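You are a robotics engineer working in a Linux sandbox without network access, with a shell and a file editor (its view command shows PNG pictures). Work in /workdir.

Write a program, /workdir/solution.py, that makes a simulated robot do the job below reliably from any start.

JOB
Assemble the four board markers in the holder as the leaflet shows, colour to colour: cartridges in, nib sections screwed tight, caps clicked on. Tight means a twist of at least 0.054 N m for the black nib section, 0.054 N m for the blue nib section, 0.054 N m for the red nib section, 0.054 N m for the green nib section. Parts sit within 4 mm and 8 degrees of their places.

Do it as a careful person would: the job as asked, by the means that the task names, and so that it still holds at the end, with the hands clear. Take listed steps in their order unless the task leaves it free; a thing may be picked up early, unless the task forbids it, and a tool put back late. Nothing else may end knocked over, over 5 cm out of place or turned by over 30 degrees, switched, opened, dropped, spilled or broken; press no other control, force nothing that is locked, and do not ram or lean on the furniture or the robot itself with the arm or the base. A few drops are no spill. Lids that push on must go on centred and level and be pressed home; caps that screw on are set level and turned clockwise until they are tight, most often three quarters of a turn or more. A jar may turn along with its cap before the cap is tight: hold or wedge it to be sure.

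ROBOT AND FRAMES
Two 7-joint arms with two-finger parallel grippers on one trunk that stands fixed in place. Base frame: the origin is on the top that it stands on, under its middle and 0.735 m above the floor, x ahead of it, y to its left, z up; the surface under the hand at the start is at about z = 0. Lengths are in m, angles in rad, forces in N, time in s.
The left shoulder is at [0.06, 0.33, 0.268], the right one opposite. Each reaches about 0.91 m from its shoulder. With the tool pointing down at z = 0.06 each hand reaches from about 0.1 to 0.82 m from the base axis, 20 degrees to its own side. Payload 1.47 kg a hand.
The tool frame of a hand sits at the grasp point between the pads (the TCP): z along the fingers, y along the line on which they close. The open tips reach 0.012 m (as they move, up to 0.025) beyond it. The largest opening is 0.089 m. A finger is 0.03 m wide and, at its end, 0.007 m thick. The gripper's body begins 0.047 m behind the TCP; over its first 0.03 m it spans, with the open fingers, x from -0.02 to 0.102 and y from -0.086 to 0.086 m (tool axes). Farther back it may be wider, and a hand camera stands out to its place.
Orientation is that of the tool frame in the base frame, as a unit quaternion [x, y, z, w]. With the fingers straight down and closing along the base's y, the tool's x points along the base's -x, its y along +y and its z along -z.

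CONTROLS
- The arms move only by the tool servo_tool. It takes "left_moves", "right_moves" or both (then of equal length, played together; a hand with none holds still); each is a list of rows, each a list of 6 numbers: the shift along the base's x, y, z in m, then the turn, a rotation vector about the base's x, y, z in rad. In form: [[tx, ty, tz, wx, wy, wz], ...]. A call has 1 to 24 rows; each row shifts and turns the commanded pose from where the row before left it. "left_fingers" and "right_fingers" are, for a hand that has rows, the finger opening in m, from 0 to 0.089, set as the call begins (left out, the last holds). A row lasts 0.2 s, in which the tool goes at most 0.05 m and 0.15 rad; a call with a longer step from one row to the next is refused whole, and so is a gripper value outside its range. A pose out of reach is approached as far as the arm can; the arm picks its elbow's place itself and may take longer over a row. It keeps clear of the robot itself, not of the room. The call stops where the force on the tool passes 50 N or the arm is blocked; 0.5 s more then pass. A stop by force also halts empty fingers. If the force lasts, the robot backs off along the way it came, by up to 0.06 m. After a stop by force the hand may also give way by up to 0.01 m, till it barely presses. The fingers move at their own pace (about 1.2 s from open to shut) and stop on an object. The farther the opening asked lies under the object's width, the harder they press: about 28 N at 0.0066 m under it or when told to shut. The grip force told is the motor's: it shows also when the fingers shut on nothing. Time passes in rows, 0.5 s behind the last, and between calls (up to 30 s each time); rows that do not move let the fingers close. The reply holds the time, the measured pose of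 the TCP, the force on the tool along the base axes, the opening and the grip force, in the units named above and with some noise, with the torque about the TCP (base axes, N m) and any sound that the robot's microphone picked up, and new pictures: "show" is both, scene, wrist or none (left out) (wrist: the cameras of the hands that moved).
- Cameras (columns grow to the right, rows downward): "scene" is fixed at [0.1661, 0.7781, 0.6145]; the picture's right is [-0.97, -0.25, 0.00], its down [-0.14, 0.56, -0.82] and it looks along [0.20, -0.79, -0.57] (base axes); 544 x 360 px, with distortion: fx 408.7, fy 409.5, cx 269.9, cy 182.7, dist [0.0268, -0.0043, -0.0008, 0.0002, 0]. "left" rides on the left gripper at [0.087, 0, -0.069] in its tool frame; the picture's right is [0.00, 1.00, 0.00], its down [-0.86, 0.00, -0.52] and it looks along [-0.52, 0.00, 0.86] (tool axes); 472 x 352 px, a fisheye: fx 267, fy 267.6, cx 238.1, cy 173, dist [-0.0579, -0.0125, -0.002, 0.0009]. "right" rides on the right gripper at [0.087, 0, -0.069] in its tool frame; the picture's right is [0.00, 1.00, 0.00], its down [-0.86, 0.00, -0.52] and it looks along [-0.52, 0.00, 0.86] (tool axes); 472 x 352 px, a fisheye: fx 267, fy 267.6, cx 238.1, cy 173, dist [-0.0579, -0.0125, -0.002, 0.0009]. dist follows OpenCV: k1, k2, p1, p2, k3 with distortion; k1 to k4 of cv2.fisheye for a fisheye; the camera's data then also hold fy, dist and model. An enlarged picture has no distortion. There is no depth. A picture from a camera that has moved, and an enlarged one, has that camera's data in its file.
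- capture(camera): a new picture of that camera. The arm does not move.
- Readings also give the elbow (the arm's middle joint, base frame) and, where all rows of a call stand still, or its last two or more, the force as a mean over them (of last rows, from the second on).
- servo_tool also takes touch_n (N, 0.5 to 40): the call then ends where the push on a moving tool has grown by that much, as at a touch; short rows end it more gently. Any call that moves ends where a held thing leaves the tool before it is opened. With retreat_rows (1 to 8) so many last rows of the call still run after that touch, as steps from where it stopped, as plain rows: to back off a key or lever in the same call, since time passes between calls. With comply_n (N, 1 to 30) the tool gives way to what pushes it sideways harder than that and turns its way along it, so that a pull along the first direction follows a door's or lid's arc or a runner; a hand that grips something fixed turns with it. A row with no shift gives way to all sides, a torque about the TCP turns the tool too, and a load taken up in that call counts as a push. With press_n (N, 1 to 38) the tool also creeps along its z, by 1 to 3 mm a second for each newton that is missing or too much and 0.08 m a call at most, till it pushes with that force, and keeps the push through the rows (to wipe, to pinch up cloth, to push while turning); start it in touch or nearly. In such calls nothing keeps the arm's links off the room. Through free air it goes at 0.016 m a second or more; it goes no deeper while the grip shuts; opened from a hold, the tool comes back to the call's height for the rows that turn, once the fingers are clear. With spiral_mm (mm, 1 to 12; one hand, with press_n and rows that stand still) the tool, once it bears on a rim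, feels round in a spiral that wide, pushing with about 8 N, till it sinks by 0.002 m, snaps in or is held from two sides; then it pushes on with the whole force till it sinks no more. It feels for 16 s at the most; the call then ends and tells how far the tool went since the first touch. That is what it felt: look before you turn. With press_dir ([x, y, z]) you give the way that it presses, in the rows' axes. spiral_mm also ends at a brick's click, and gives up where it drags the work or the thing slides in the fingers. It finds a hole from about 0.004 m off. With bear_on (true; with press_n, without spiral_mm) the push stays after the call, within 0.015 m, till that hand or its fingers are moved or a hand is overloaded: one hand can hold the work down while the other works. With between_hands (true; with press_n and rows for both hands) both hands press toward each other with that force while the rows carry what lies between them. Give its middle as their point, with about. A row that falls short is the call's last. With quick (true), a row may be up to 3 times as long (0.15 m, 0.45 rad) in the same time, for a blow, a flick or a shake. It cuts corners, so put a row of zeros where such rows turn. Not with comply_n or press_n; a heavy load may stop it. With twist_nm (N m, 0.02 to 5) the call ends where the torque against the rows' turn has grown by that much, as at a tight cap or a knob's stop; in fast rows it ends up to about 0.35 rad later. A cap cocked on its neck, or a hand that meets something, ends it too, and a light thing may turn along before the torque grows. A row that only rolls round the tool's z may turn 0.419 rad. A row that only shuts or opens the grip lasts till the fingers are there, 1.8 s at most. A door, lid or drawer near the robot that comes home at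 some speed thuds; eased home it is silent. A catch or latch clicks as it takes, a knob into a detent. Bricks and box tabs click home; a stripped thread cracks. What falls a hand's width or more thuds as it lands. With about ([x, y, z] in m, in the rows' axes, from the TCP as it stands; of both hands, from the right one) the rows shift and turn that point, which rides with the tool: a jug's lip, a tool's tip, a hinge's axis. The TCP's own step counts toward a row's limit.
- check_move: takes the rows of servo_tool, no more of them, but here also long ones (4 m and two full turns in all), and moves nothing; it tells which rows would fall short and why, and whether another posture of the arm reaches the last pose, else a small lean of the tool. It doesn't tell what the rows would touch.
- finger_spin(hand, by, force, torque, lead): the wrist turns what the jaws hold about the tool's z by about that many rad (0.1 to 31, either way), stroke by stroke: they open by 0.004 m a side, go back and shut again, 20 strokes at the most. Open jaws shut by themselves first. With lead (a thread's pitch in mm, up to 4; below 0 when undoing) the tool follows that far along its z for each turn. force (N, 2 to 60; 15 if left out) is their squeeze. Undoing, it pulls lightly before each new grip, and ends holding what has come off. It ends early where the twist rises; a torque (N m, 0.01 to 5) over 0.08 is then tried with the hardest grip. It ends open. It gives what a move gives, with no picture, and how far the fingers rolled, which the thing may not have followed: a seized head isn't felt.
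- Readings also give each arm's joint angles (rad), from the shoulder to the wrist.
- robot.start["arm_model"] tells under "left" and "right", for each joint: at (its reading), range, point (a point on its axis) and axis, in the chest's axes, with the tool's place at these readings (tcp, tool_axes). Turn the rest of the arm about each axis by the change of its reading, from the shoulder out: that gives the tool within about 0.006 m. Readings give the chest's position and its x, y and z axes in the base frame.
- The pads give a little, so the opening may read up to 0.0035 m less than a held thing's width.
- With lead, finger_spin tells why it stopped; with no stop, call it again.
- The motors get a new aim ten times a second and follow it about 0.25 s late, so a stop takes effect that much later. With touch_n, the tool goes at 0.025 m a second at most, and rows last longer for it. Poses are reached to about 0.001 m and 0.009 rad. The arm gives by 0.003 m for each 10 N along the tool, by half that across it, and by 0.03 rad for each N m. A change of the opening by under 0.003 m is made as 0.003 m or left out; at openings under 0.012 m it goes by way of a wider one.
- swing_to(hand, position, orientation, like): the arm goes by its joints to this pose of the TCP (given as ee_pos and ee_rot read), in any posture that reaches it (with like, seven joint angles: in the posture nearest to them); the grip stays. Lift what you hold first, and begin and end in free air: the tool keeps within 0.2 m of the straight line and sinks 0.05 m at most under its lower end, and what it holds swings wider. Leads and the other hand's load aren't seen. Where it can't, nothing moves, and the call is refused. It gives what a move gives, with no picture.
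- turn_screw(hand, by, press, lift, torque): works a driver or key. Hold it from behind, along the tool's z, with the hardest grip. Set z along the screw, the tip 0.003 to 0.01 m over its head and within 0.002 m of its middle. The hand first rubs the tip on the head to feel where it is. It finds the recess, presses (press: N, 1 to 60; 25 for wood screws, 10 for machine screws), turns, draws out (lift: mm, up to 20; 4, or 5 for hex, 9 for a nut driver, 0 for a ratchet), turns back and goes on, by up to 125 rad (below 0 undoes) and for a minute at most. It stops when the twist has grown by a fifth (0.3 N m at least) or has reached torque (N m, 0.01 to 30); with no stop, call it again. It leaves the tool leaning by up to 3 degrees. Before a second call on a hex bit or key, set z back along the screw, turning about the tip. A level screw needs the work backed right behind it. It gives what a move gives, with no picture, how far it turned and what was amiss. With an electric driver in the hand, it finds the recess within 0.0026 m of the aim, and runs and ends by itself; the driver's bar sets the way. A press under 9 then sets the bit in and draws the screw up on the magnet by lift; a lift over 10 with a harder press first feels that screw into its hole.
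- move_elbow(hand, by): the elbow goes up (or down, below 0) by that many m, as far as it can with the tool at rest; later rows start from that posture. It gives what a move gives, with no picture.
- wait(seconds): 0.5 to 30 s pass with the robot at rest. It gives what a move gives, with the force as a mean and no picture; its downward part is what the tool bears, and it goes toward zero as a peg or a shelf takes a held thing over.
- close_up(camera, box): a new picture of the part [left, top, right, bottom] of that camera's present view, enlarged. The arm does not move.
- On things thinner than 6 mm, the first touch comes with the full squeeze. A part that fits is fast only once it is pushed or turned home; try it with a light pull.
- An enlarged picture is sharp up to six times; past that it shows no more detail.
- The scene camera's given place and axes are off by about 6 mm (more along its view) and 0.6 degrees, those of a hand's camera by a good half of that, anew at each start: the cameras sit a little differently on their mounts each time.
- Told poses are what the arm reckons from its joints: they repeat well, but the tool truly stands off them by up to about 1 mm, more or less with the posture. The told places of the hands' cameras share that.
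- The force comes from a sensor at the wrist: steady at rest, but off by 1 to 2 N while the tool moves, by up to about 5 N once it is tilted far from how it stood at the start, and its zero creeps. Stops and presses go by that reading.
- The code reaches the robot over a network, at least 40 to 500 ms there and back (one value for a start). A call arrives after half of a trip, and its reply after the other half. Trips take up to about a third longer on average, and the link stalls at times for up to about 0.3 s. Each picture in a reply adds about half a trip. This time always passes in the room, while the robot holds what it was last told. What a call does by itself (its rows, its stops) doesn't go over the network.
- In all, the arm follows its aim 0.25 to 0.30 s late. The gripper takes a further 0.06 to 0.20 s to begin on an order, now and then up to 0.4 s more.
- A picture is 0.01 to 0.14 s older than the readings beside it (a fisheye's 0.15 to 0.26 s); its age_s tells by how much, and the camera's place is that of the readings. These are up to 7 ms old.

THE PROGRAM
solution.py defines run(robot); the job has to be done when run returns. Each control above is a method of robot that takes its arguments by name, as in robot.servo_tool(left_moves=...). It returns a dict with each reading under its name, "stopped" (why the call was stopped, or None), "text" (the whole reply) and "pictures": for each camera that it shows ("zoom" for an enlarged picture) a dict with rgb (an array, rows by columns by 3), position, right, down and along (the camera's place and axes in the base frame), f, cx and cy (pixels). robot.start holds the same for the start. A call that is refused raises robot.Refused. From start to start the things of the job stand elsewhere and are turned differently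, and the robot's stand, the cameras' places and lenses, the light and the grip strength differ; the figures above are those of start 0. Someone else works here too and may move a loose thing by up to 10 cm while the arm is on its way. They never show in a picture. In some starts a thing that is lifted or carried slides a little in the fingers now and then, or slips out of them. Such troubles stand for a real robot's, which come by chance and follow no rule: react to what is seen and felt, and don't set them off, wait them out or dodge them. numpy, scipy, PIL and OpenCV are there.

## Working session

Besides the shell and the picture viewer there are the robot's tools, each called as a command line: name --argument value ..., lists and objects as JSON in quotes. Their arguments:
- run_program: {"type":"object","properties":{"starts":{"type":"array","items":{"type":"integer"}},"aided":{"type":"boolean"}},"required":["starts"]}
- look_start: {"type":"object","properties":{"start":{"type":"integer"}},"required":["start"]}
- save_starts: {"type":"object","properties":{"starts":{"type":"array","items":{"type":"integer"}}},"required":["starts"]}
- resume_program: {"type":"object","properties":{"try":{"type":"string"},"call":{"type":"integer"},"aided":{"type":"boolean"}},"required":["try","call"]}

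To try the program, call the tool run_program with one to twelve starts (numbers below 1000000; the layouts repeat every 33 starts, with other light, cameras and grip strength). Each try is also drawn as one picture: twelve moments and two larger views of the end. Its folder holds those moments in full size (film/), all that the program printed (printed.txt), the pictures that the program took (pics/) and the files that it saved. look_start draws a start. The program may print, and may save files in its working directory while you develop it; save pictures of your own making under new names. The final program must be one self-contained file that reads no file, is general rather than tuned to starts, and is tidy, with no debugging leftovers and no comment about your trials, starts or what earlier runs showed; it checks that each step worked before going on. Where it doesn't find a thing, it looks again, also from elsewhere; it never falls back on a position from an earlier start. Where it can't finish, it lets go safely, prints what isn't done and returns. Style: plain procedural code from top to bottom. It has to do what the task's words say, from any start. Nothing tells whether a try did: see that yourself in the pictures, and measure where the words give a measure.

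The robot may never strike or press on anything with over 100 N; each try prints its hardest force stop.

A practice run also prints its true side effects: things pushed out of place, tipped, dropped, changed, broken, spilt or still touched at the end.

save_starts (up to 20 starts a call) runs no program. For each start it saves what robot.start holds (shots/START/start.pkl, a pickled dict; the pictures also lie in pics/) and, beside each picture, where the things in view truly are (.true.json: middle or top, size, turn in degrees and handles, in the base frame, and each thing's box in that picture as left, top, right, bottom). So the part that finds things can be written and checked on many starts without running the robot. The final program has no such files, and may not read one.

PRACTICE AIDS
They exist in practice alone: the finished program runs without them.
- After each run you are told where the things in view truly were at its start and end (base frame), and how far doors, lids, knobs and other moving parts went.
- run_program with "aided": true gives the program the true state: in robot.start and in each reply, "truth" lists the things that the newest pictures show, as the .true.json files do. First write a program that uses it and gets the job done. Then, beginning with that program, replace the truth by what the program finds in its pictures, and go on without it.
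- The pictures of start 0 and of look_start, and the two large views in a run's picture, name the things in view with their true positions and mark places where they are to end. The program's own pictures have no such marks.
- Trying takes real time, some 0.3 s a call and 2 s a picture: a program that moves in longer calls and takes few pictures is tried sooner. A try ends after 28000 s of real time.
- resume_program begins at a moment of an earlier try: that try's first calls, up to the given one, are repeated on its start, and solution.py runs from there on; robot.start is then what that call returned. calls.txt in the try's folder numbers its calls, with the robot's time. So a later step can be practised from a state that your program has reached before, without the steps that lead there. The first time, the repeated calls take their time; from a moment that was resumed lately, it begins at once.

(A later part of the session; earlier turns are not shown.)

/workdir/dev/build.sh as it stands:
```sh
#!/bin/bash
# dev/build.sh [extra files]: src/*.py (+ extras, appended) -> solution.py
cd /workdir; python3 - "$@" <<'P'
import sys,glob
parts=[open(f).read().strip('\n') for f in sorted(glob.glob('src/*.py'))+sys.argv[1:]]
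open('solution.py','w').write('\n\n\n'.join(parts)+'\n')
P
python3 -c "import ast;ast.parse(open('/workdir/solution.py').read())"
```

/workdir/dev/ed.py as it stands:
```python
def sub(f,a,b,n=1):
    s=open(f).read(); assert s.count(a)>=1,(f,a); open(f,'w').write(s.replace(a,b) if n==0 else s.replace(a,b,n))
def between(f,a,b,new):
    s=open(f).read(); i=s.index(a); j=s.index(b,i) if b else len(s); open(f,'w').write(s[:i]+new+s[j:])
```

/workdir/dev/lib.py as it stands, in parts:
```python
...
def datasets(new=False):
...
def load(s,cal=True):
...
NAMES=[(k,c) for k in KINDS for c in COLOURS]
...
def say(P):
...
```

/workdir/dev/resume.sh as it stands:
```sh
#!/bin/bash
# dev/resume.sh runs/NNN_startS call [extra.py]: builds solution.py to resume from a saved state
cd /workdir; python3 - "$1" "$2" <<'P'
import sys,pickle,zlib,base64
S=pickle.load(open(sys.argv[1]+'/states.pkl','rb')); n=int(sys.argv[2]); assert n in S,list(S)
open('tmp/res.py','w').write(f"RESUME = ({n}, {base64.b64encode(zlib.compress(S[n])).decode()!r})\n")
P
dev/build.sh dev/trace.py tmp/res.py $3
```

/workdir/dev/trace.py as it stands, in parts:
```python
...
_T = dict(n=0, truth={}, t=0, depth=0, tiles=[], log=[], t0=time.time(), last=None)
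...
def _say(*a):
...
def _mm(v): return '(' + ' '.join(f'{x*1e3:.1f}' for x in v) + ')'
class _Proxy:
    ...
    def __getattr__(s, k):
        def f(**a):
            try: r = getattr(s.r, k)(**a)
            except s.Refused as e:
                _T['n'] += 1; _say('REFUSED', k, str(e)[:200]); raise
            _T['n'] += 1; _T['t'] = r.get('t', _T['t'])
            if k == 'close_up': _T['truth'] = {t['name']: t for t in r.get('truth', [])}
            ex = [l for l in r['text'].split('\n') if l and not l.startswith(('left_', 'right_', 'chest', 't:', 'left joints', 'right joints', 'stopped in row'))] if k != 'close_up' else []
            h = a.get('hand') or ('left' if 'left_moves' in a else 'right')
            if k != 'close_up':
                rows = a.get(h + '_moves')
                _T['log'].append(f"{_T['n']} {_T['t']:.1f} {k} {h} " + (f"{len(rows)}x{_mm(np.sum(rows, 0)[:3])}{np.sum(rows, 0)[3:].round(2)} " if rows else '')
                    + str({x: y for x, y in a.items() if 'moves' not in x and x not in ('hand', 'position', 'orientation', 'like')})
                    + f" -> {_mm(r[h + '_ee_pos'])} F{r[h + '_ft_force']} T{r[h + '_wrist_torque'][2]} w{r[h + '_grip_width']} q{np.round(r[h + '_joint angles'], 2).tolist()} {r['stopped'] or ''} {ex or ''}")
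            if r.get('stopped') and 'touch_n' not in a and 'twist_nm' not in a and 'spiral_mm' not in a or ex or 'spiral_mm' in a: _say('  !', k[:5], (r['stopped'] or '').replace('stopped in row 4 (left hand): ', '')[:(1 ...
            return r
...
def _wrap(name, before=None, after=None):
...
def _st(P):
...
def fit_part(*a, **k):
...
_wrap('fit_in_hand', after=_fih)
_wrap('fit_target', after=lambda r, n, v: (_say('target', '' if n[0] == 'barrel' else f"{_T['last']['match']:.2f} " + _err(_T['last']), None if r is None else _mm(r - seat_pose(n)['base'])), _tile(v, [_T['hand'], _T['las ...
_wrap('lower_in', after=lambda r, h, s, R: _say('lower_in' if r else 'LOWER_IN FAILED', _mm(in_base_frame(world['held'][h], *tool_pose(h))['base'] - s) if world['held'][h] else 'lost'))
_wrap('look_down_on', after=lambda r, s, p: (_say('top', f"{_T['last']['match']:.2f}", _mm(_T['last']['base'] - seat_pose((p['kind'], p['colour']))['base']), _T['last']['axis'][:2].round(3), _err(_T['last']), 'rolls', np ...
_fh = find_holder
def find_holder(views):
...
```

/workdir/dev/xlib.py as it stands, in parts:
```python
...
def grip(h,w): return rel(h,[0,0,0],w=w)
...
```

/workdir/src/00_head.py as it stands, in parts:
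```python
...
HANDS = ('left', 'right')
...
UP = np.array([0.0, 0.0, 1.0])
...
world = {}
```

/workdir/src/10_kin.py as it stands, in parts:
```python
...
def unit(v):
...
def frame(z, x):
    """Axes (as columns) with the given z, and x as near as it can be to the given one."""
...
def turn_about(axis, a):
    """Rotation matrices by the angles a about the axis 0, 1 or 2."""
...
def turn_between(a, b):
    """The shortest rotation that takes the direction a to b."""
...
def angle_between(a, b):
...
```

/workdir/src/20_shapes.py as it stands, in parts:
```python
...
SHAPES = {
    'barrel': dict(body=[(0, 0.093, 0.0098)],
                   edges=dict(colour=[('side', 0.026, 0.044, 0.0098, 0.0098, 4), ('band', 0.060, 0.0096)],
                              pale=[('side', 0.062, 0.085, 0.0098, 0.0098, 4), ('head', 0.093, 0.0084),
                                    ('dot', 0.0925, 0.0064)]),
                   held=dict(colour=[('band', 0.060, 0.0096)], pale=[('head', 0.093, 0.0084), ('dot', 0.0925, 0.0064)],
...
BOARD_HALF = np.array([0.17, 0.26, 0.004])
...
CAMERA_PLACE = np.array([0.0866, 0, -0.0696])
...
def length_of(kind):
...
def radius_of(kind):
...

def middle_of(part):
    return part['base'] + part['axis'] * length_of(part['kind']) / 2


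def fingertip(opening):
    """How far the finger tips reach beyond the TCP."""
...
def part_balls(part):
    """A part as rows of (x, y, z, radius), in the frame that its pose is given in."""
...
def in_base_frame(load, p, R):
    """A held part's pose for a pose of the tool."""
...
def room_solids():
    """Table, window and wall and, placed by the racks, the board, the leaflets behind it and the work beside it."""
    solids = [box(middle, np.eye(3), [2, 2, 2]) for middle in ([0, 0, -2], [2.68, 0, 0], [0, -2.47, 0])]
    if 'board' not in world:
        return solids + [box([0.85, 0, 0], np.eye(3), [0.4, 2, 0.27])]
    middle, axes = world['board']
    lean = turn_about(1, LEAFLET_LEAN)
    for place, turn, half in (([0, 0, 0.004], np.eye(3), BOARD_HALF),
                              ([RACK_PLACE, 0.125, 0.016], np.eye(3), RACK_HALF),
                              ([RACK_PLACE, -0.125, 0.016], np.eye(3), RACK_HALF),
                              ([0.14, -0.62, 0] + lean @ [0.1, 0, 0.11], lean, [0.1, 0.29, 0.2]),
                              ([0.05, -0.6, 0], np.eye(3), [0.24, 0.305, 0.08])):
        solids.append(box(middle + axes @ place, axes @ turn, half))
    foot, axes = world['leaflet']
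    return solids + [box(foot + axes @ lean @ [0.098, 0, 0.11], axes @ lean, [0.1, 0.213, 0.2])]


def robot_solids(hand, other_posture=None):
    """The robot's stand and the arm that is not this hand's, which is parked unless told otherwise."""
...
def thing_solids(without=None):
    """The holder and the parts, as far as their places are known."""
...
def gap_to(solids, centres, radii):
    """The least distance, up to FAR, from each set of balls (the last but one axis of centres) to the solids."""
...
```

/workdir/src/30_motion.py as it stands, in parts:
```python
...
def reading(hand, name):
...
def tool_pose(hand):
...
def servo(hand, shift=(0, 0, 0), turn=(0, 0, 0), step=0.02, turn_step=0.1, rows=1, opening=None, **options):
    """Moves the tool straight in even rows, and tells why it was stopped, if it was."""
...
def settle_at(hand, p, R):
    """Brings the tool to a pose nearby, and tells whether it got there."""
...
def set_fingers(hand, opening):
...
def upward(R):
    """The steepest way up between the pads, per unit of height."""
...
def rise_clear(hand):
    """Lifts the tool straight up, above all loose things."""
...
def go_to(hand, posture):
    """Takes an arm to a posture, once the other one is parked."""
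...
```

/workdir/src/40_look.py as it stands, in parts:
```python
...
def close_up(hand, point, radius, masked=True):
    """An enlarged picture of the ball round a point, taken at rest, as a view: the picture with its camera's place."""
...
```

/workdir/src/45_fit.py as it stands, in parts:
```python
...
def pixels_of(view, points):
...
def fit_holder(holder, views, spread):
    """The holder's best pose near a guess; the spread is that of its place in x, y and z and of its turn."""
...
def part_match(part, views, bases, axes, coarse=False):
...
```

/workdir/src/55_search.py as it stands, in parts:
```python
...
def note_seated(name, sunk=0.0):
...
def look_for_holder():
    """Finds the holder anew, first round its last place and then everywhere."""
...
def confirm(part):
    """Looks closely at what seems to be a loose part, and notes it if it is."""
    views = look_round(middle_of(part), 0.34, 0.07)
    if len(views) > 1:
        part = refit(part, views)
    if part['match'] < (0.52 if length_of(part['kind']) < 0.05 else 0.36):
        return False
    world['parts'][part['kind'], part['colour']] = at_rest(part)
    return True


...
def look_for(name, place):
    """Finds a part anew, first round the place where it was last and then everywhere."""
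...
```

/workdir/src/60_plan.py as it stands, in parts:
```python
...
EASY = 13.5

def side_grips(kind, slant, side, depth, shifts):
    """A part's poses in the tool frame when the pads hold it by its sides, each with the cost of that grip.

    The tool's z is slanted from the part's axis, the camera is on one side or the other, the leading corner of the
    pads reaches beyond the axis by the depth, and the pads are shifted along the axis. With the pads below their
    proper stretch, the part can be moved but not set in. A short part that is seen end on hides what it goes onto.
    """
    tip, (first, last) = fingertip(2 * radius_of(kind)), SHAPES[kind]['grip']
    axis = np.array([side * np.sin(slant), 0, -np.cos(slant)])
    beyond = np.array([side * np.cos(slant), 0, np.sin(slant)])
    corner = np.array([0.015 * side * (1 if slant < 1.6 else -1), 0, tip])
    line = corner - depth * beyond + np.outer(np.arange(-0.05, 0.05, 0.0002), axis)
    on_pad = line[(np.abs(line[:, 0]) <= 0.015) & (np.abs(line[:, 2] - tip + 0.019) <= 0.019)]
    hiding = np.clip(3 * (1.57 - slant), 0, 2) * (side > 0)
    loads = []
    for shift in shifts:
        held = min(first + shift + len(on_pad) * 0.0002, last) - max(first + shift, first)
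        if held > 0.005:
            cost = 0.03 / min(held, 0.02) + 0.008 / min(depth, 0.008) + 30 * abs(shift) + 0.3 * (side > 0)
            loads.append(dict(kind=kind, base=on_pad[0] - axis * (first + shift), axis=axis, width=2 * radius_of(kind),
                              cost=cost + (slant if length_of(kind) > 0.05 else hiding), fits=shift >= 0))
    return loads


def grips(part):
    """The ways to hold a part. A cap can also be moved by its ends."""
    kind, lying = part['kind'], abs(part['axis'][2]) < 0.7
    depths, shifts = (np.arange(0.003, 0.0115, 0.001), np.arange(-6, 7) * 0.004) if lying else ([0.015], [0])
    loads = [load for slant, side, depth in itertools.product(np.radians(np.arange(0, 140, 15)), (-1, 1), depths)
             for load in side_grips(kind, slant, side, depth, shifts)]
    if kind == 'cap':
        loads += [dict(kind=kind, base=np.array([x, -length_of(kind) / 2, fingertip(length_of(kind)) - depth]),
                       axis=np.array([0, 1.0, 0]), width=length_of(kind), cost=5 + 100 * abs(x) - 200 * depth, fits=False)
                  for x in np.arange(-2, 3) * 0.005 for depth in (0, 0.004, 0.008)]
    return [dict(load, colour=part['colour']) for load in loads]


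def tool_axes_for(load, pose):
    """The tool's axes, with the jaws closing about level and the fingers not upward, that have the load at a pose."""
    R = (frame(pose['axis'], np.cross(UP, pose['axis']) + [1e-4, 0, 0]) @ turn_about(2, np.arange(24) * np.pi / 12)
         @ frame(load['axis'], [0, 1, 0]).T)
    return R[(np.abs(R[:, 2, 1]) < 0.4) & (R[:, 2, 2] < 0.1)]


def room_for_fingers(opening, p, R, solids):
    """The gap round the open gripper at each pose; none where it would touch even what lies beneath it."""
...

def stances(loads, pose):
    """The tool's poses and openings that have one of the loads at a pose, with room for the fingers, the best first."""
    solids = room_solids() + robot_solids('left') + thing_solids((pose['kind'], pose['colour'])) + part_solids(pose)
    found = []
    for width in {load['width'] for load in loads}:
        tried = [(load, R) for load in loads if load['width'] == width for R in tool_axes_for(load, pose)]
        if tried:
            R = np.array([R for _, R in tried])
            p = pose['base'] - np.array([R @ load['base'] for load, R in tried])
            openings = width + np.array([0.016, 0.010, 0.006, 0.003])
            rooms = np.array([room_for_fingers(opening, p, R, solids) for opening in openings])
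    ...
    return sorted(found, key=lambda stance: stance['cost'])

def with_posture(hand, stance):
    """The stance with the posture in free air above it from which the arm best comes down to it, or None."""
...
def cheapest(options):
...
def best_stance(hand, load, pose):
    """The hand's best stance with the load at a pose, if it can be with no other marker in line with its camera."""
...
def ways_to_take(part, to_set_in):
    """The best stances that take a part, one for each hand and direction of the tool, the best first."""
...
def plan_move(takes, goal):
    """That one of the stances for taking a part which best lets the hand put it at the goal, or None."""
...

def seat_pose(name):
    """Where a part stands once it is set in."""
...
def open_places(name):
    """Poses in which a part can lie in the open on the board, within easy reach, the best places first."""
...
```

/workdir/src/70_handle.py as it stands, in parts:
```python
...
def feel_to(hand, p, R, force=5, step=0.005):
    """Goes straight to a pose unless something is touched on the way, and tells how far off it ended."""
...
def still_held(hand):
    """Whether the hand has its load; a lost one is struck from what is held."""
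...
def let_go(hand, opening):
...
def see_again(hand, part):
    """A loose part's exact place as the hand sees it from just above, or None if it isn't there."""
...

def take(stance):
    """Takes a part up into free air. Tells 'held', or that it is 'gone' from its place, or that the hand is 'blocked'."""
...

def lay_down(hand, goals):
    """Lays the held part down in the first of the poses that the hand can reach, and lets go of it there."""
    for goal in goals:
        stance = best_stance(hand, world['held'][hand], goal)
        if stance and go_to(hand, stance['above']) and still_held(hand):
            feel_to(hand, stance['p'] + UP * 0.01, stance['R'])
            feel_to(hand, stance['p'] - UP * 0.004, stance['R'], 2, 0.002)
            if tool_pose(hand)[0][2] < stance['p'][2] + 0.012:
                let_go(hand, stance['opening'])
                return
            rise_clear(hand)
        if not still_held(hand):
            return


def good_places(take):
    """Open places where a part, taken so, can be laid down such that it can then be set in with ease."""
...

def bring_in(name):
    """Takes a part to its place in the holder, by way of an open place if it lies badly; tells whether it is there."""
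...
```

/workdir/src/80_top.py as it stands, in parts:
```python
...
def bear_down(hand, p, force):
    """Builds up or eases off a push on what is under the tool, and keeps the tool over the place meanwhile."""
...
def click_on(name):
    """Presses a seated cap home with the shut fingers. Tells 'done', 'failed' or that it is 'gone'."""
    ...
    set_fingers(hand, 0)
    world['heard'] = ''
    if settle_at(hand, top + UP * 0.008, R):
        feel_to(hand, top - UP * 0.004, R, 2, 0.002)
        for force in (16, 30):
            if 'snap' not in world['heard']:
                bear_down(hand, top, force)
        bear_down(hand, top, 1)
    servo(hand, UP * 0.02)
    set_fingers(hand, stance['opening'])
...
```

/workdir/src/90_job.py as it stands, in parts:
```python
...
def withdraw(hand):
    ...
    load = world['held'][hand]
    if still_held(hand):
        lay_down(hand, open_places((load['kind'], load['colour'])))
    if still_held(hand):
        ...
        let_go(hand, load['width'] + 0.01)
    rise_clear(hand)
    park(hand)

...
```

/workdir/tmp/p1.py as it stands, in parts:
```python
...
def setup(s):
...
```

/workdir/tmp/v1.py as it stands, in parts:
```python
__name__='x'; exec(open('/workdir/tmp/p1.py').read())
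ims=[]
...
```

View /workdir/tmp/m.png

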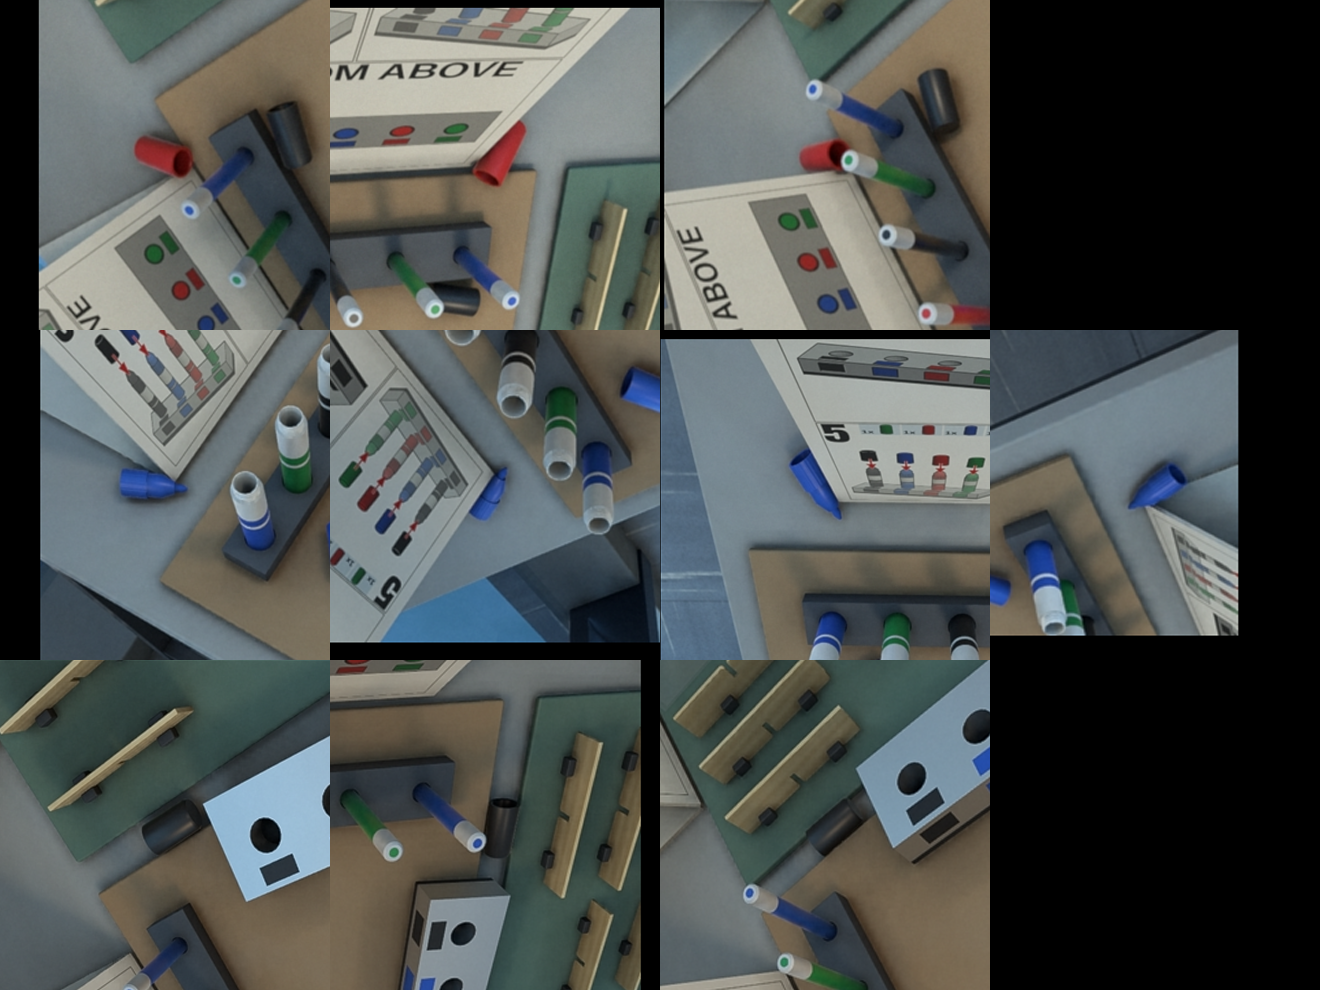

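```bash
cd /workdir
python3 - <<'E'
import re,glob,numpy as np
from collections import defaultdict
D=defaultdict(list)
for f in glob.glob('/workdir/runs/035*/trace.txt'):
    k=b=None
    for l in open(f):
        if '==' in l: k=l.split()[2]
        m=re.search(r'take \w+ b(-?\d+)',l)
        if m: b=int(m[1])
        if ' target ' in l and not l.strip().endswith('None'):
            v=np.array(re.findall(r'\(([^)]*)\)',l)[-1].split(),float); D[k,b>0 and k in('nib','cap')].append(np.hypot(*v[:2]))
for k,v in D.items(): print(k,len(v),np.percentile(v,[50,80,95,100]).round(1))
E
```

```text
('barrel', False) 48 [0.4 0.6 0.7 0.8]
('cartridge', False) 48 [0.6 0.9 1.3 1.6]
('nib', False) 36 [0.6 0.8 1.1 1.4]
('cap', False) 28 [0.9 1.3 1.7 1.9]
('nib', True) 4 [1.1 2.2 3.3 3.6]
('cap', True) 7 [3.  4.4 4.5 4.6]
```

```bash
cd /workdir; python3 - <<'E'
exec(open('dev/ed.py').read())
f='src/60_plan.py'
between(f,'def side_grips(','def grips(','''SPARES = np.array([0.016, 0.010, 0.006, 0.003])


def slanted(slant, side, opening):
    """In the tool frame: a part's axis when the tool's z is slanted from it, with the camera on one side or the other;
    the direction across that axis, away from the hand; and the corner of the pads that leads in this direction.
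    """
    return (np.array([side * np.sin(slant), 0, -np.cos(slant)]), np.array([side * np.cos(slant), 0, np.sin(slant)]),
            np.array([0.015 * side * (1 if slant < 1.6 else -1), 0, fingertip(opening)]))


def side_grips(kind, slant, side, depth, shifts):
    """A part's poses in the tool frame when the pads hold it by its sides, each with the cost of that grip.

    The leading corner of the pads reaches beyond the axis by the depth, and the pads are shifted along the axis. With
    the pads below their proper stretch, the part can be moved but not set in. A short part that the camera sees end
    on hides what it goes onto.
    """
    width, (first, last) = 2 * radius_of(kind), SHAPES[kind]['grip']
    axis, beyond, corner = slanted(slant, side, width)
    line = corner - depth * beyond + np.outer(np.arange(-0.05, 0.05, 0.0002), axis)
    on_pad = line[(np.abs(line[:, 0]) <= 0.015) & (np.abs(line[:, 2] - corner[2] + 0.019) <= 0.019)]
    awkward = 0.3 * (side > 0) + (slant if is_long(kind) else np.clip(3 * (1.57 - slant), 0, 2) * (side > 0))
    loads = []
    for shift in shifts:
        held = min(first + shift + len(on_pad) * 0.0002, last) - max(first + shift, first)
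        if held > 0.005:
            loads.append(dict(kind=kind, base=on_pad[0] - axis * (first + shift), axis=axis, width=width, fits=shift >= 0,
                              cost=awkward + 0.03 / min(held, 0.02) + 0.008 / min(depth, 0.008) + 30 * abs(shift)))
    return loads


''')
sub(f,'''def tool_axes_for(''','''def saddles(part):
    """A lying part's poses in the tool frame when the finger tips hover over it, one on either side of its top."""
    kind, radius, loads = part['kind'], radius_of(part['kind']), []
    end = SHAPES[kind]['body'][0][1]
    for slant, side, share in itertools.product(np.radians([50, 65, 80, 100, 115, 130]), (-1, 1), (0.25, 0.5, 0.75)):
        axis, beyond, corner = slanted(slant, side, 1.3 * radius)
        loads.append(dict(kind=kind, colour=part['colour'], base=corner + (0.76 * radius + 0.003) * beyond - share * end * axis,
                          axis=axis, width=1.3 * radius, cost=abs(slant - 1.57) + 2 * abs(share - 0.5)))
    return loads


def tool_axes_for(''')
sub(f,'def stances(loads, pose):','def stances(loads, pose, spares=SPARES):')
sub(f,"openings = width + np.array([0.016, 0.010, 0.006, 0.003])","openings = width + np.array(spares)")
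sub(f,'''def seat_pose(name):''','''def better_places(part):
    """The shifts by which a lying part can be slid to where it can be taken, each with the cost of that."""
    middle, axes = world['board']
    solids = room_solids() + robot_solids('left') + thing_solids((part['kind'], part['colour']))
    balls, bounds = part_balls(part), np.maximum(np.abs((middle_of(part) - middle) @ axes), BOARD_HALF) + 0.025
    found = []
    for azimuth, distance in itertools.product(np.arange(12) * np.pi / 6, (0.025, 0.045, 0.07)):
        shift = turn_about(2, azimuth) @ unit(part['axis'] * [1, 1, 0]) * distance
        gaps = gap_to(solids, balls[:, :3] + UP * 0.003 + np.linspace(0, 1, 15)[:, None, None] * shift, balls[:, 3])
        if gaps.min() > min(gaps[0], 0.002) - 0.001 and (np.abs((middle_of(part) + shift - middle) @ axes) < bounds).all():
            goal = dict(part, base=part['base'] + shift)
            takes = ways_to_take(goal, False)
            if takes:
                found.append((shift, takes[0]['cost'] + 20 * distance + 0.01 / max(gaps[-1], 0.002)))
    return sorted(found, key=lambda option: option[1])


def plan_drag(part):
    """The stance and shift by which the finger tips drag a lying part out of a tight place, or None."""
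    solids = room_solids() + robot_solids('left') + thing_solids((part['kind'], part['colour']))
    starts = stances(saddles(part), part, [0]) if abs(part['axis'][2]) < 0.7 else []
    for shift, _ in better_places(part) if starts else []:
        options = []
        for stance in starts:
            way = stance['p'] + np.linspace(0, 1, 8)[:, None] * shift
            if len(options) < 6 and room_for_fingers(stance['opening'], way, np.tile(stance['R'], (8, 1, 1)), solids).all():
                options += [with_posture(hand, stance) for hand in HANDS if with_posture(hand, dict(stance, p=way[-1]))]
        if cheapest(options):
            return dict(cheapest(options), shift=shift)
    return None


def seat_pose(name):''')
sub('src/20_shapes.py','''def middle_of(''','''def is_long(kind):
    return length_of(kind) > 0.05


def middle_of(''')
sub('src/55_search.py',"(0.52 if length_of(part['kind']) < 0.05 else 0.36)","(0.36 if is_long(part['kind']) else 0.52)")
E
cat > tmp/p4.py <<'E'
__name__='x'; exec(open('/workdir/tmp/p1.py').read())
for a in sys.argv[1:]:
    s,c,k=a.split(','); setup(int(s))
    for n in NAMES[:NAMES.index((k,c))]: note_seated(n,SHAPES[n[0]]['home'])
    t0=time.time(); part=world['parts'][k,c]; T=ways_to_take(part,False)
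    print(a,'take',T and say(T[0]),'saddles',len(stances(saddles(part),part,[0])),'places',[(x[:2].round(3).tolist(),round(c,1)) for x,c in better_places(part)[:4]])
    P=plan_drag(part); print('   ',P and (say(P),P['shift']),round(time.time()-t0),flush=True)
E
export OMP_NUM_THREADS=1 OPENBLAS_NUM_THREADS=1; (python3 tmp/p4.py 2,red,cap 23,blue,nib 13,black,cap > tmp/o1 2>&1 & python3 tmp/p4.py 10,black,nib 12,black,nib 15,green,nib > tmp/o2 2>&1; wait); cat tmp/o1 tmp/o2
```

```text
2,red,cap take [] saddles 8 places [([-0.001, -0.025], np.float64(7.5)), ([-0.014, -0.021], np.float64(8.3)), ([-0.025, -0.038], np.float64(9.5)), ([-0.022, -0.011], np.float64(10.3))]
    ('l130/0R:1.2:4.1', array([-0.0224, -0.0112,  0.    ])) 35
23,blue,nib take [] saddles 2 places [([-0.012, 0.022], np.float64(8.9)), ([0.002, 0.07], np.float64(9.0)), ([0.001, 0.045], np.float64(9.7)), ([0.001, 0.025], np.float64(10.7))]
    ('l-65/0R:0.9:5.1', array([-0.0119,  0.022 ,  0.    ])) 24
13,black,cap take [] saddles 0 places [([0.022, -0.013], np.float64(12.3)), ([0.025, -0.0], np.float64(12.6)), ([0.045, -0.0], np.float64(12.9)), ([0.07, -0.0], np.float64(13.7))]
    None 18
10,black,nib take [] saddles 53 places [([-0.021, -0.013], np.float64(11.1)), ([-0.022, 0.012], np.float64(11.2)), ([-0.025, -0.001], np.float64(11.4)), ([0.002, -0.045], np.float64(11.5))]
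    ('l-100/0:0.2:2.0', array([-0.0212, -0.0133,  0.    ])) 72
12,black,nib take l-135/16:7.7:12.2 saddles 48 places [([-0.016, -0.019], np.float64(11.7)), ([-0.005, -0.025], np.float64(12.9)), ([-0.023, 0.066], np.float64(12.9)), ([-0.024, -0.008], np.float64(13.0))]
    ('r-115/0R:0.4:6.0', array([-0.0163, -0.019 ,  0.    ])) 29
15,green,nib take r-135/6R:4.7:10.4 saddles 17 places [([-0.011, -0.069], np.float64(13.3)), ([-0.016, -0.019], np.float64(13.4)), ([-0.007, -0.044], np.float64(13.4)), ([-0.009, 0.023], np.float64(13.8))]
    ('r-115/0R:0.4:5.5', array([-0.0113, -0.0691,  0.    ])) 29
```

```bash
cd /workdir; export OMP_NUM_THREADS=1; cat > tmp/v2.py <<'E'
__name__='x'; exec(open('/workdir/tmp/p1.py').read())
rows=[]
for s in (13,2,14,23):
    setup(s); d=pickle.load(open(datasets()[s],'rb')); m,ax=world['board']; row=[]
    X,Y=np.meshgrid(np.arange(.3,-.22,-.0016),np.arange(-.2,-.5,-.0016),indexing='ij'); G=m+np.stack([X,Y,0*X+.008],2)@ax.T
    vs=[v for v in d['views'] if 0<min(pixels_of(v,m+ax@[0.05,-.3,0])) and max(pixels_of(v,m+ax@[0.05,-.3,0]))<min(v['rgb'].shape[:2])][:4]
    for v in vs:
        u=pixels_of(v,G).astype('float32'); im=cv2.remap(v['rgb'],u,None,cv2.INTER_LINEAR).copy()
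        for y in (-.28,-.32,-.36): cv2.line(im,(int((-.2-y)/.0016),0),(int((-.2-y)/.0016),330),(255,0,255),1)
        e=(v['eye']-m)@ax; cv2.putText(im,f'{s} '+' '.join(f'{x:.2f}' for x in e),(2,12),0,.4,(255,255,0),1); row.append(im)
    rows+=(row+[row[0]*0]*4)[:4]
cv2.imwrite('tmp/m.png',np.vstack([np.hstack(rows[:8]),np.hstack(rows[8:])])[:,:,::-1])
E
python3 tmp/v2.py
```

```text
(no output)
```

View /workdir/tmp/m.png

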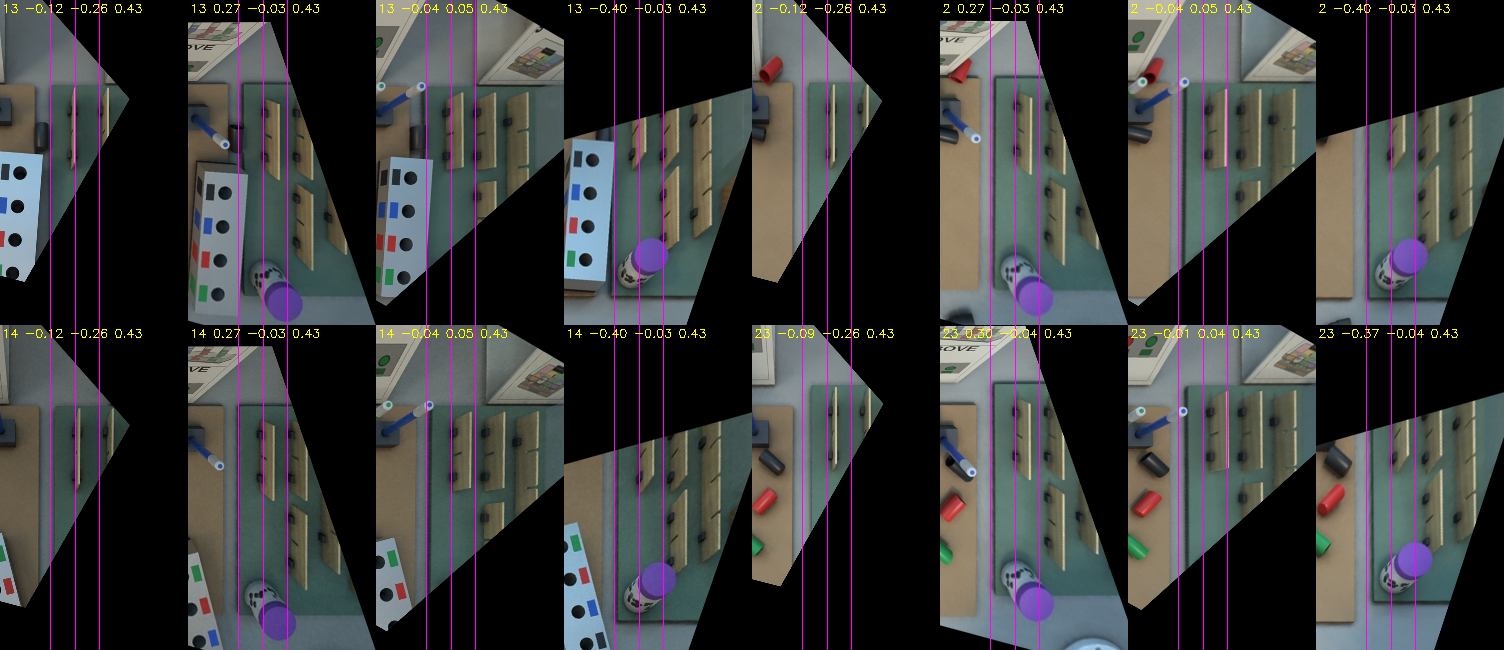

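```bash
cd /workdir; python3 - <<'E'
exec(open('dev/ed.py').read())
f='src/20_shapes.py'
sub(f,"""                              ([0.05, -0.6, 0], np.eye(3), [0.24, 0.305, 0.08])):""","""                              ([0, -0.582, 0.004], np.eye(3), [0.17, 0.3, 0.004]),
                              ([0.05, -0.608, 0], np.eye(3), [0.14, 0.3, 0.045]),
                              ([0.05, -0.66, 0], np.eye(3), [0.24, 0.3, 0.08]),
                              ([-0.14, -0.59, 0], np.eye(3), [0.05, 0.3, 0.08])):""")
f='src/70_handle.py'
between(f,'def take(stance):','def lay_down(','''def come_down(stance):
    """Brings the open fingers down to a loose part.

    Tells that they are 'there', that the part is 'gone' from its place, or that the hand is 'blocked'.
    """
    hand, load, p, R = (stance[key] for key in ('hand', 'load', 'p', 'R'))
    name, hover = (load['kind'], load['colour']), upward(R) * 0.05
    set_fingers(hand, stance['opening'])
    if not go_to(hand, stance['above']):
        return 'blocked'
    if feel_to(hand, p + hover, R) < 0.005:
        before, part = world['parts'][name], see_again(hand, world['parts'][name])
        if not part or np.linalg.norm(middle_of(part) - middle_of(before)) > 0.005:
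            return 'gone'
        world['parts'][name] = part
        R = turn_about(2, np.arcsin(np.cross(before['axis'], part['axis'])[2])) @ R
        p = part['base'] - R @ load['base']
        if (settle_at(hand, p + hover, R) and feel_to(hand, p + hover / 2, R, 3) < 0.003
                and settle_at(hand, p + hover / 2, R) and feel_to(hand, p, R, 3, 0.003) < 0.0025):
            return 'there'
    world['barred'][hand].append(stance['above'])
    return 'blocked'


def take(stance):
    """Takes a part up into free air. Tells that it is 'held', or why not."""
    hand, load = stance['hand'], stance['load']
    name, outcome = (load['kind'], load['colour']), come_down(stance)
    if outcome != 'there':
        return outcome
    set_fingers(hand, 0)
    p, R = tool_pose(hand)
    base = (world['parts'][name]['base'] - p) @ R
    world['held'][hand] = dict(load, base=np.array([base[0], load['base'][1], base[2]]))
    if still_held(hand):
        servo(hand, upward(R) * 0.025, step=0.008)
        rise_clear(hand)
    if not still_held(hand):
        set_fingers(hand, stance['opening'])
        return 'gone'
    del world['parts'][name]
    return 'held'


def drag(stance):
    """Slides a lying part along under the finger tips, as long as it goes with ease."""
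    hand, steps = stance['hand'], int(np.ceil(np.linalg.norm(stance['shift']) / 0.008))
    if come_down(stance) == 'there' and servo(hand, -UP * 0.008, step=0.001, touch_n=1.5):
        free = reading(hand, 'ft_force')
        for _ in range(steps):
            servo(hand, stance['shift'] / steps, step=0.002, press_n=max(free[2], 0) + 2, press_dir=[0, 0, -1])
            if np.linalg.norm((reading(hand, 'ft_force') - free)[:2]) > 6:
                break
        servo(hand, upward(stance['R']) * 0.01, step=0.003)


def fit_in_hand(load, views):
    """The load's pose in the tool frame: as it was taken, unless the views clearly show that it has slid or swung."""
    lens = world['lens'][views[0]['hand']]
    views = [dict(view, eye=lens['eye'], axes=lens['axes']) for view in views]
    pivot = (np.array([0, 0, fingertip(load['width']) - 0.012]) - load['base']) @ load['axis']
    fit = load
    for spread in ((0.0003, 0.0005, 0.003, 0.04, 0.004, 0), (0.0003, 0.0003, 0.001, 0.015, 0.004, 0)):
        fit = fit_part(fit, views, frame(load['axis'], [0, 1, 0]), spread, pivot)
    moved = np.linalg.norm(fit['base'] - load['base']) > 0.002 or angle_between(fit['axis'], load['axis']) > 0.12
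    gain = fit['match'] - part_match(load, views, load['base'][None], load['axis'][None])[0]
    return fit if moved and gain > 0.2 and not seen_end_on(load) else load


def seen_end_on(load):
    return not is_long(load['kind']) and angle_between(CAMERA_PLACE - load['base'], load['axis']) < 0.95


def fit_target(name, view, by_holder):
    """A part's seat by the view of the holder or of what the part goes onto, or None if that isn't where it was."""
    kind, colour = name
    seat = seat_pose(name)['base']
    if by_holder:
        holder = fit_holder(world['holder'], [view], (0.002, 0.002, 1e-6, 0.01))
        top, match = holder['top'] + holder['axes'][:, 0] * holder['holes'][colour], holder['match']
    else:
        below = world['parts']['nib' if kind == 'cap' else 'barrel', colour]
        sight = frame(middle_of(below) - view['eye'], view['R'][:, 1])
        below = fit_part(below, [view], sight, (0.002, 0.002, 0, 0, 0, 0.01))
        top, match = below['base'] + below['axis'] * length_of(below['kind']), below['match']
    return np.r_[top[:2], seat[2]] if match > 0.33 and np.linalg.norm((top - seat)[:2]) < 0.003 else None


def aim(hand, name):
    """Comes down over a part's seat. Tells whether it got there, and the seat as it is seen from there, or None."""
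    kind, load, (p, R) = name[0], world['held'][hand], tool_pose(hand)
    views = [close_up(hand, middle_of(in_base_frame(load, p, R)), 0.012 + 0.6 * length_of(kind))]
    entry = seat_pose(name)['base'] + UP * SHAPES[kind]['entry']
    hover = entry + UP * 0.3 * length_of(kind) - R @ fit_in_hand(load, views)['base']
    if feel_to(hand, hover, R, 3) > 0.005 or not still_held(hand):
        return False, None
    views.append(close_up(hand, entry, 0.07))
    world['held'][hand] = fit_in_hand(load, views)
    if seen_end_on(load):
        return True, fit_target(name, close_up(hand, np.r_[entry[:2], world['holder']['top'][2]], 0.1), True)
    return True, fit_target(name, views[1], kind == 'barrel')


def lower_in(hand, seat):
    """Lowers the load upright to its seat, feeling for the opening if it meets a rim; tells whether it is caught there."""
    load, R = world['held'][hand], tool_pose(hand)[1]
    R = turn_between(R @ load['axis'], UP) @ R
    entry, p = SHAPES[load['kind']]['entry'], seat - R @ load['base']
    if angle_between(R[:, 2], tool_pose(hand)[1][:, 2]) > 0.15 or not settle_at(hand, p + UP * (entry + 0.008), R):
        return False
    world['heard'] = ''
    for _ in range(3):
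        touched = servo(hand, -UP * (tool_pose(hand)[0][2] - p[2] + 0.009), step=0.002, touch_n=2)
        height = tool_pose(hand)[0][2] - p[2]
        if not (touched and still_held(hand)) or height > entry + 0.006:
            return False
        if height < 0.004 or 'snap' in world['heard']:
            return True
        servo(hand, rows=4, press_n=4, spiral_mm=4, press_dir=[0, 0, -1])
        off = tool_pose(hand)[0] - p
        if off[2] < 0.004 or off[2] > height - 0.002:
            break
    return off[2] < entry / 2 + 0.002 and np.linalg.norm(off[:2]) < 0.007 and still_held(hand)


def set_in(hand):
    """Sets the held part in its place in the holder and lets go of it; tells whether it did."""
    name, looked = (world['held'][hand]['kind'], world['held'][hand]['colour']), False
    for _ in range(4):
        stance = still_held(hand) and best_stance(hand, world['held'][hand], seat_pose(name))
        if not stance:
            return False
        if go_to(hand, stance['above']) and still_held(hand):
            there, seat = aim(hand, name)
            if there and (looked or seat is not None) and lower_in(hand, seat_pose(name)['base'] if seat is None else seat):
                let_go(hand, stance['opening'])
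                note_seated(name)
                return True
            if looked:
                world['barred'][hand].append(stance['above'])
            rise_clear(hand)
            looked = still_held(hand) and look_for_holder()
    return False


''')
between(f,'def lay_down(','def good_places(','''def lay_down(hand, goals):
    """Lays the held part down in the first of the poses that the hand can reach, and lets go of it there."""
    for goal in goals:
        stance = still_held(hand) and best_stance(hand, world['held'][hand], dict(goal, base=goal['base'] + UP * 0.003))
        if stance and go_to(hand, stance['above']) and still_held(hand):
            if feel_to(hand, stance['p'] + UP * 0.008, stance['R']) < 0.005:
                feel_to(hand, stance['p'] - UP * 0.008, stance['R'], 2, 0.002)
                let_go(hand, stance['opening'])
                return
            rise_clear(hand)


''')
between(f,'def bring_in(',None,'''def plan_take(name):
    """The stance for taking a part and, if it lies too badly to be set in straight away, the places to lay it first."""
    part = world['parts'][name]
    direct = plan_move(ways_to_take(part, True), seat_pose(name))
    if not direct or direct['cost'] > EASY:
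        for stance in ways_to_take(part, False)[:3]:
            goals = good_places(stance) if not direct or stance['cost'] < direct['cost'] - 7 else []
            if goals:
                return stance, goals
    return direct, []


def bring_in(name):
    """Takes a part to its place in the holder; tells whether it is there."""
    world['barred'] = {hand: [] for hand in HANDS}
    misses = 0
    for _ in range(10):
        place, (stance, goals) = middle_of(world['parts'][name]), plan_take(name)
        dragging = (misses > 1 or not stance) and plan_drag(world['parts'][name])
        if dragging:
            stance, misses = dragging, 0
            drag(stance)
        elif not stance:
            if not any(world['barred'].values()):
                return False
            world['barred'] = {hand: [] for hand in HANDS}
            continue
        elif take(stance) == 'held':
            if not goals and set_in(stance['hand']):
                return True
            lay_down(stance['hand'], goals + open_places(name))
            if still_held(stance['hand']):
                return False
            place, misses = tool_pose(stance['hand'])[0], 0
        else:
            misses += 1
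        rise_clear(stance['hand'])
        if not look_for(name, place):
            return False
    return False
''')
f='src/80_top.py'
sub(f,"""    world['heard'] = ''
    if settle_at(hand, top + UP * 0.008, R):
        feel_to(hand, top - UP * 0.004, R, 2, 0.002)
        for force in (16, 30):
            if 'snap' not in world['heard']:
                bear_down(hand, top, force)
        bear_down(hand, top, 1)
""","""    if settle_at(hand, top + UP * 0.008, R):
        feel_to(hand, top - UP * 0.004, R, 2, 0.002)
        bear_down(hand, top, 18)
        if 'snap' not in world['heard']:
            bear_down(hand, top, 30)
        bear_down(hand, top, 1)
""")
f='src/90_job.py'
between(f,"    if still_held(hand):\n        lay_down","    rise_clear(hand)\n    park","""    places = open_places((load['kind'], load['colour'])) if load else []
    lay_down(hand, places)
    if still_held(hand):
        if places:
            servo(hand, (middle_of(places[0]) - tool_pose(hand)[0]) * [1, 1, 0], touch_n=5)
        servo(hand, -UP * tool_pose(hand)[0][2], step=0.005, touch_n=3)
        let_go(hand, load['width'] + 0.01)
""")
f='dev/trace.py'
sub(f,"_wrap('fit_target', after=lambda r, n, v: (_say('target', '' if n[0] == 'barrel' else","_wrap('fit_target', after=lambda r, n, v, bh: (_say('target', f\"holder {_T['hm']:.2f}\" if bh else")
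sub(f,"_fh = find_holder","_wrap('fit_holder', after=lambda r, *a: _T.update(hm=r['match']))\n_wrap('drag', before=lambda s: _say('DRAG', _st(s), _mm(s['shift'])))\n_wrap('come_down', after=lambda r, s: r == 'there' or _say('COME_DOWN', r))\n_fh = find_holder")
sub(f,"_wrap('lower_in', after=lambda r, h, s, R:","_wrap('lower_in', after=lambda r, h, s:")
sub(f,"_say('REFUSED', k, str(e)[:200]); raise","_say('REFUSED', k, a.get('hand'), np.round(a.get('like', []), 2).tolist(), str(e)[:200]); raise")
E
export OMP_NUM_THREADS=1 OPENBLAS_NUM_THREADS=1; python3 tmp/p4.py 13,black,cap; grep -n "seen_end_on" src/*.py | head -3; python3 - <<'E'
exec(open('/workdir/dev/lib.py').read())
for k in ('nib','cap'):
  for s in (30,45,60,75,90,105):
    print(k,s,[round(float(angle_between(CAMERA_PLACE-l['base'],l['axis'])),2) for sd in(-1,1) for l in side_grips(k,np.radians(s),sd,.008,[0])],end=' | ')
  print()
E
```

```text
13,black,cap take l-105/3:5.2:9.7 saddles 42 places [([0.025, -0.0], np.float64(12.1)), ([0.045, -0.0], np.float64(12.5)), ([0.07, -0.0], np.float64(13.1))]
    ('l-100/0:0.2:2.4', array([ 0.025 , -0.0002,  0.    ])) 23
src/70_handle.py:96:    return fit if moved and gain > 0.2 and not seen_end_on(load) else load
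src/70_handle.py:99:def seen_end_on(load):
src/70_handle.py:128:    if seen_end_on(load):
nib 30 [1.29, 0.18] | nib 45 [1.54, 0.07] | nib 60 [1.77, 0.3] | nib 75 [1.95, 0.49] | nib 90 [2.25, 0.7] | nib 105 [2.52, 0.96] | 
cap 30 [1.28, 0.18] | cap 45 [1.53, 0.07] | cap 60 [1.77, 0.3] | cap 75 [1.94, 0.48] | cap 90 [2.25, 0.7] | cap 105 [2.51, 0.96] | 
```

```bash
cd /workdir; cat > tmp/x.py <<'E'
def resumed():
    world['heard']=''
    click_on(('cap','blue'))
E
dev/resume.sh runs/035_start4 1234 tmp/x.py
```

```text
(no output)
```

resume_program --try "035_start4" --call 1234 --aided true

```text
start 4: the program ran to its end; ended at 2016 s after 40 calls; force stops 0; side effects: none; picture: runs/037_start4/film.png
truly, at the start (base frame, m): marker holder middle [0.408, 0.113, 0.024], turned -86.0 degrees; black barrel middle [0.487, 0.215, 0.055], turned -90.0 degrees; black ink cartridge middle [0.487, 0.015, 0.06], turned -90.0 degrees; blue barrel middle [0.487, 0.315, 0.055], turned -90.0 degrees; blue ink cartridge middle [0.487, -0.085, 0.06], turned -90.0 degrees; red barrel middle [0.487, 0.165, 0.055], turned -90.0 degrees; red ink cartridge middle [0.487, 0.065, 0.06], turned -90.0 degrees; green barrel middle [0.487, 0.265, 0.055], turned -90.0 degrees; green ink cartridge middle [0.487, -0.035, 0.06], turned -90.0 degrees; black nib section middle [0.213, 0.2, 0.017], turned 132.0 degrees; black marker cap middle [0.348, 0.226, 0.019], turned 2.0 degrees; blue nib section middle [0.334, 0.318, 0.017], turned 30.0 degrees; blue marker cap middle [0.252, 0.019, 0.019], turned 10.0 degrees; red nib section middle [0.317, 0.099, 0.017], turned -64.0 degrees; red marker cap middle [0.157, 0.265, 0.011], turned 37.0 degrees; green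 nib section middle [0.231, 0.113, 0.017], turned 24.0 degrees
truly, at the end (base frame, m): marker holder middle [0.409, 0.113, 0.024], turned -86.0 degrees; black barrel middle [0.404, 0.187, 0.061], turned -62.0 degrees; black ink cartridge middle [0.404, 0.187, 0.07], turned -75.0 degrees; blue barrel middle [0.408, 0.137, 0.061], turned -172.0 degrees; blue ink cartridge middle [0.408, 0.138, 0.07], turned -22.0 degrees; red barrel middle [0.411, 0.087, 0.061], turned -146.0 degrees; red ink cartridge middle [0.412, 0.087, 0.07], turned -56.0 degrees; green barrel middle [0.414, 0.037, 0.061], turned -75.0 degrees; green ink cartridge middle [0.414, 0.037, 0.07], turned -15.0 degrees; black nib section middle [0.404, 0.187, 0.122], turned 88.0 degrees; black marker cap middle [0.404, 0.187, 0.136], turned 43.0 degrees; blue nib section middle [0.408, 0.137, 0.122], turned -67.0 degrees; blue marker cap middle [0.408, 0.137, 0.136], turned -178.0 degrees; red nib section middle [0.411, 0.087, 0.122], turned -100.0 degrees; red marker cap middle [0.157, 0.265, 0.011], turned 37.0 degrees; green nib section middle [0.414, 0.037, 0.122], turned -106.0 degrees
```

```bash
cd /workdir; cat runs/037_start4/trace.txt; dev/build.sh dev/trace.py
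```

```text
1251  top 0.85 (1.2 -0.9 -1.5) [-0.005 -0.009] err(-0.6 -0.0 -1.0) tilt0 rolls [-1.8  2.3] left 
1257    ! servo  heard: snap
1273  top 0.85 (1.5 -0.5 -2.7) [-0.011 -0.01 ] err(-0.5 0.3 -0.2) tilt0 rolls [-1.8  2.3] left 
1274 click done
1274 real 1173 sim 2015.6
```

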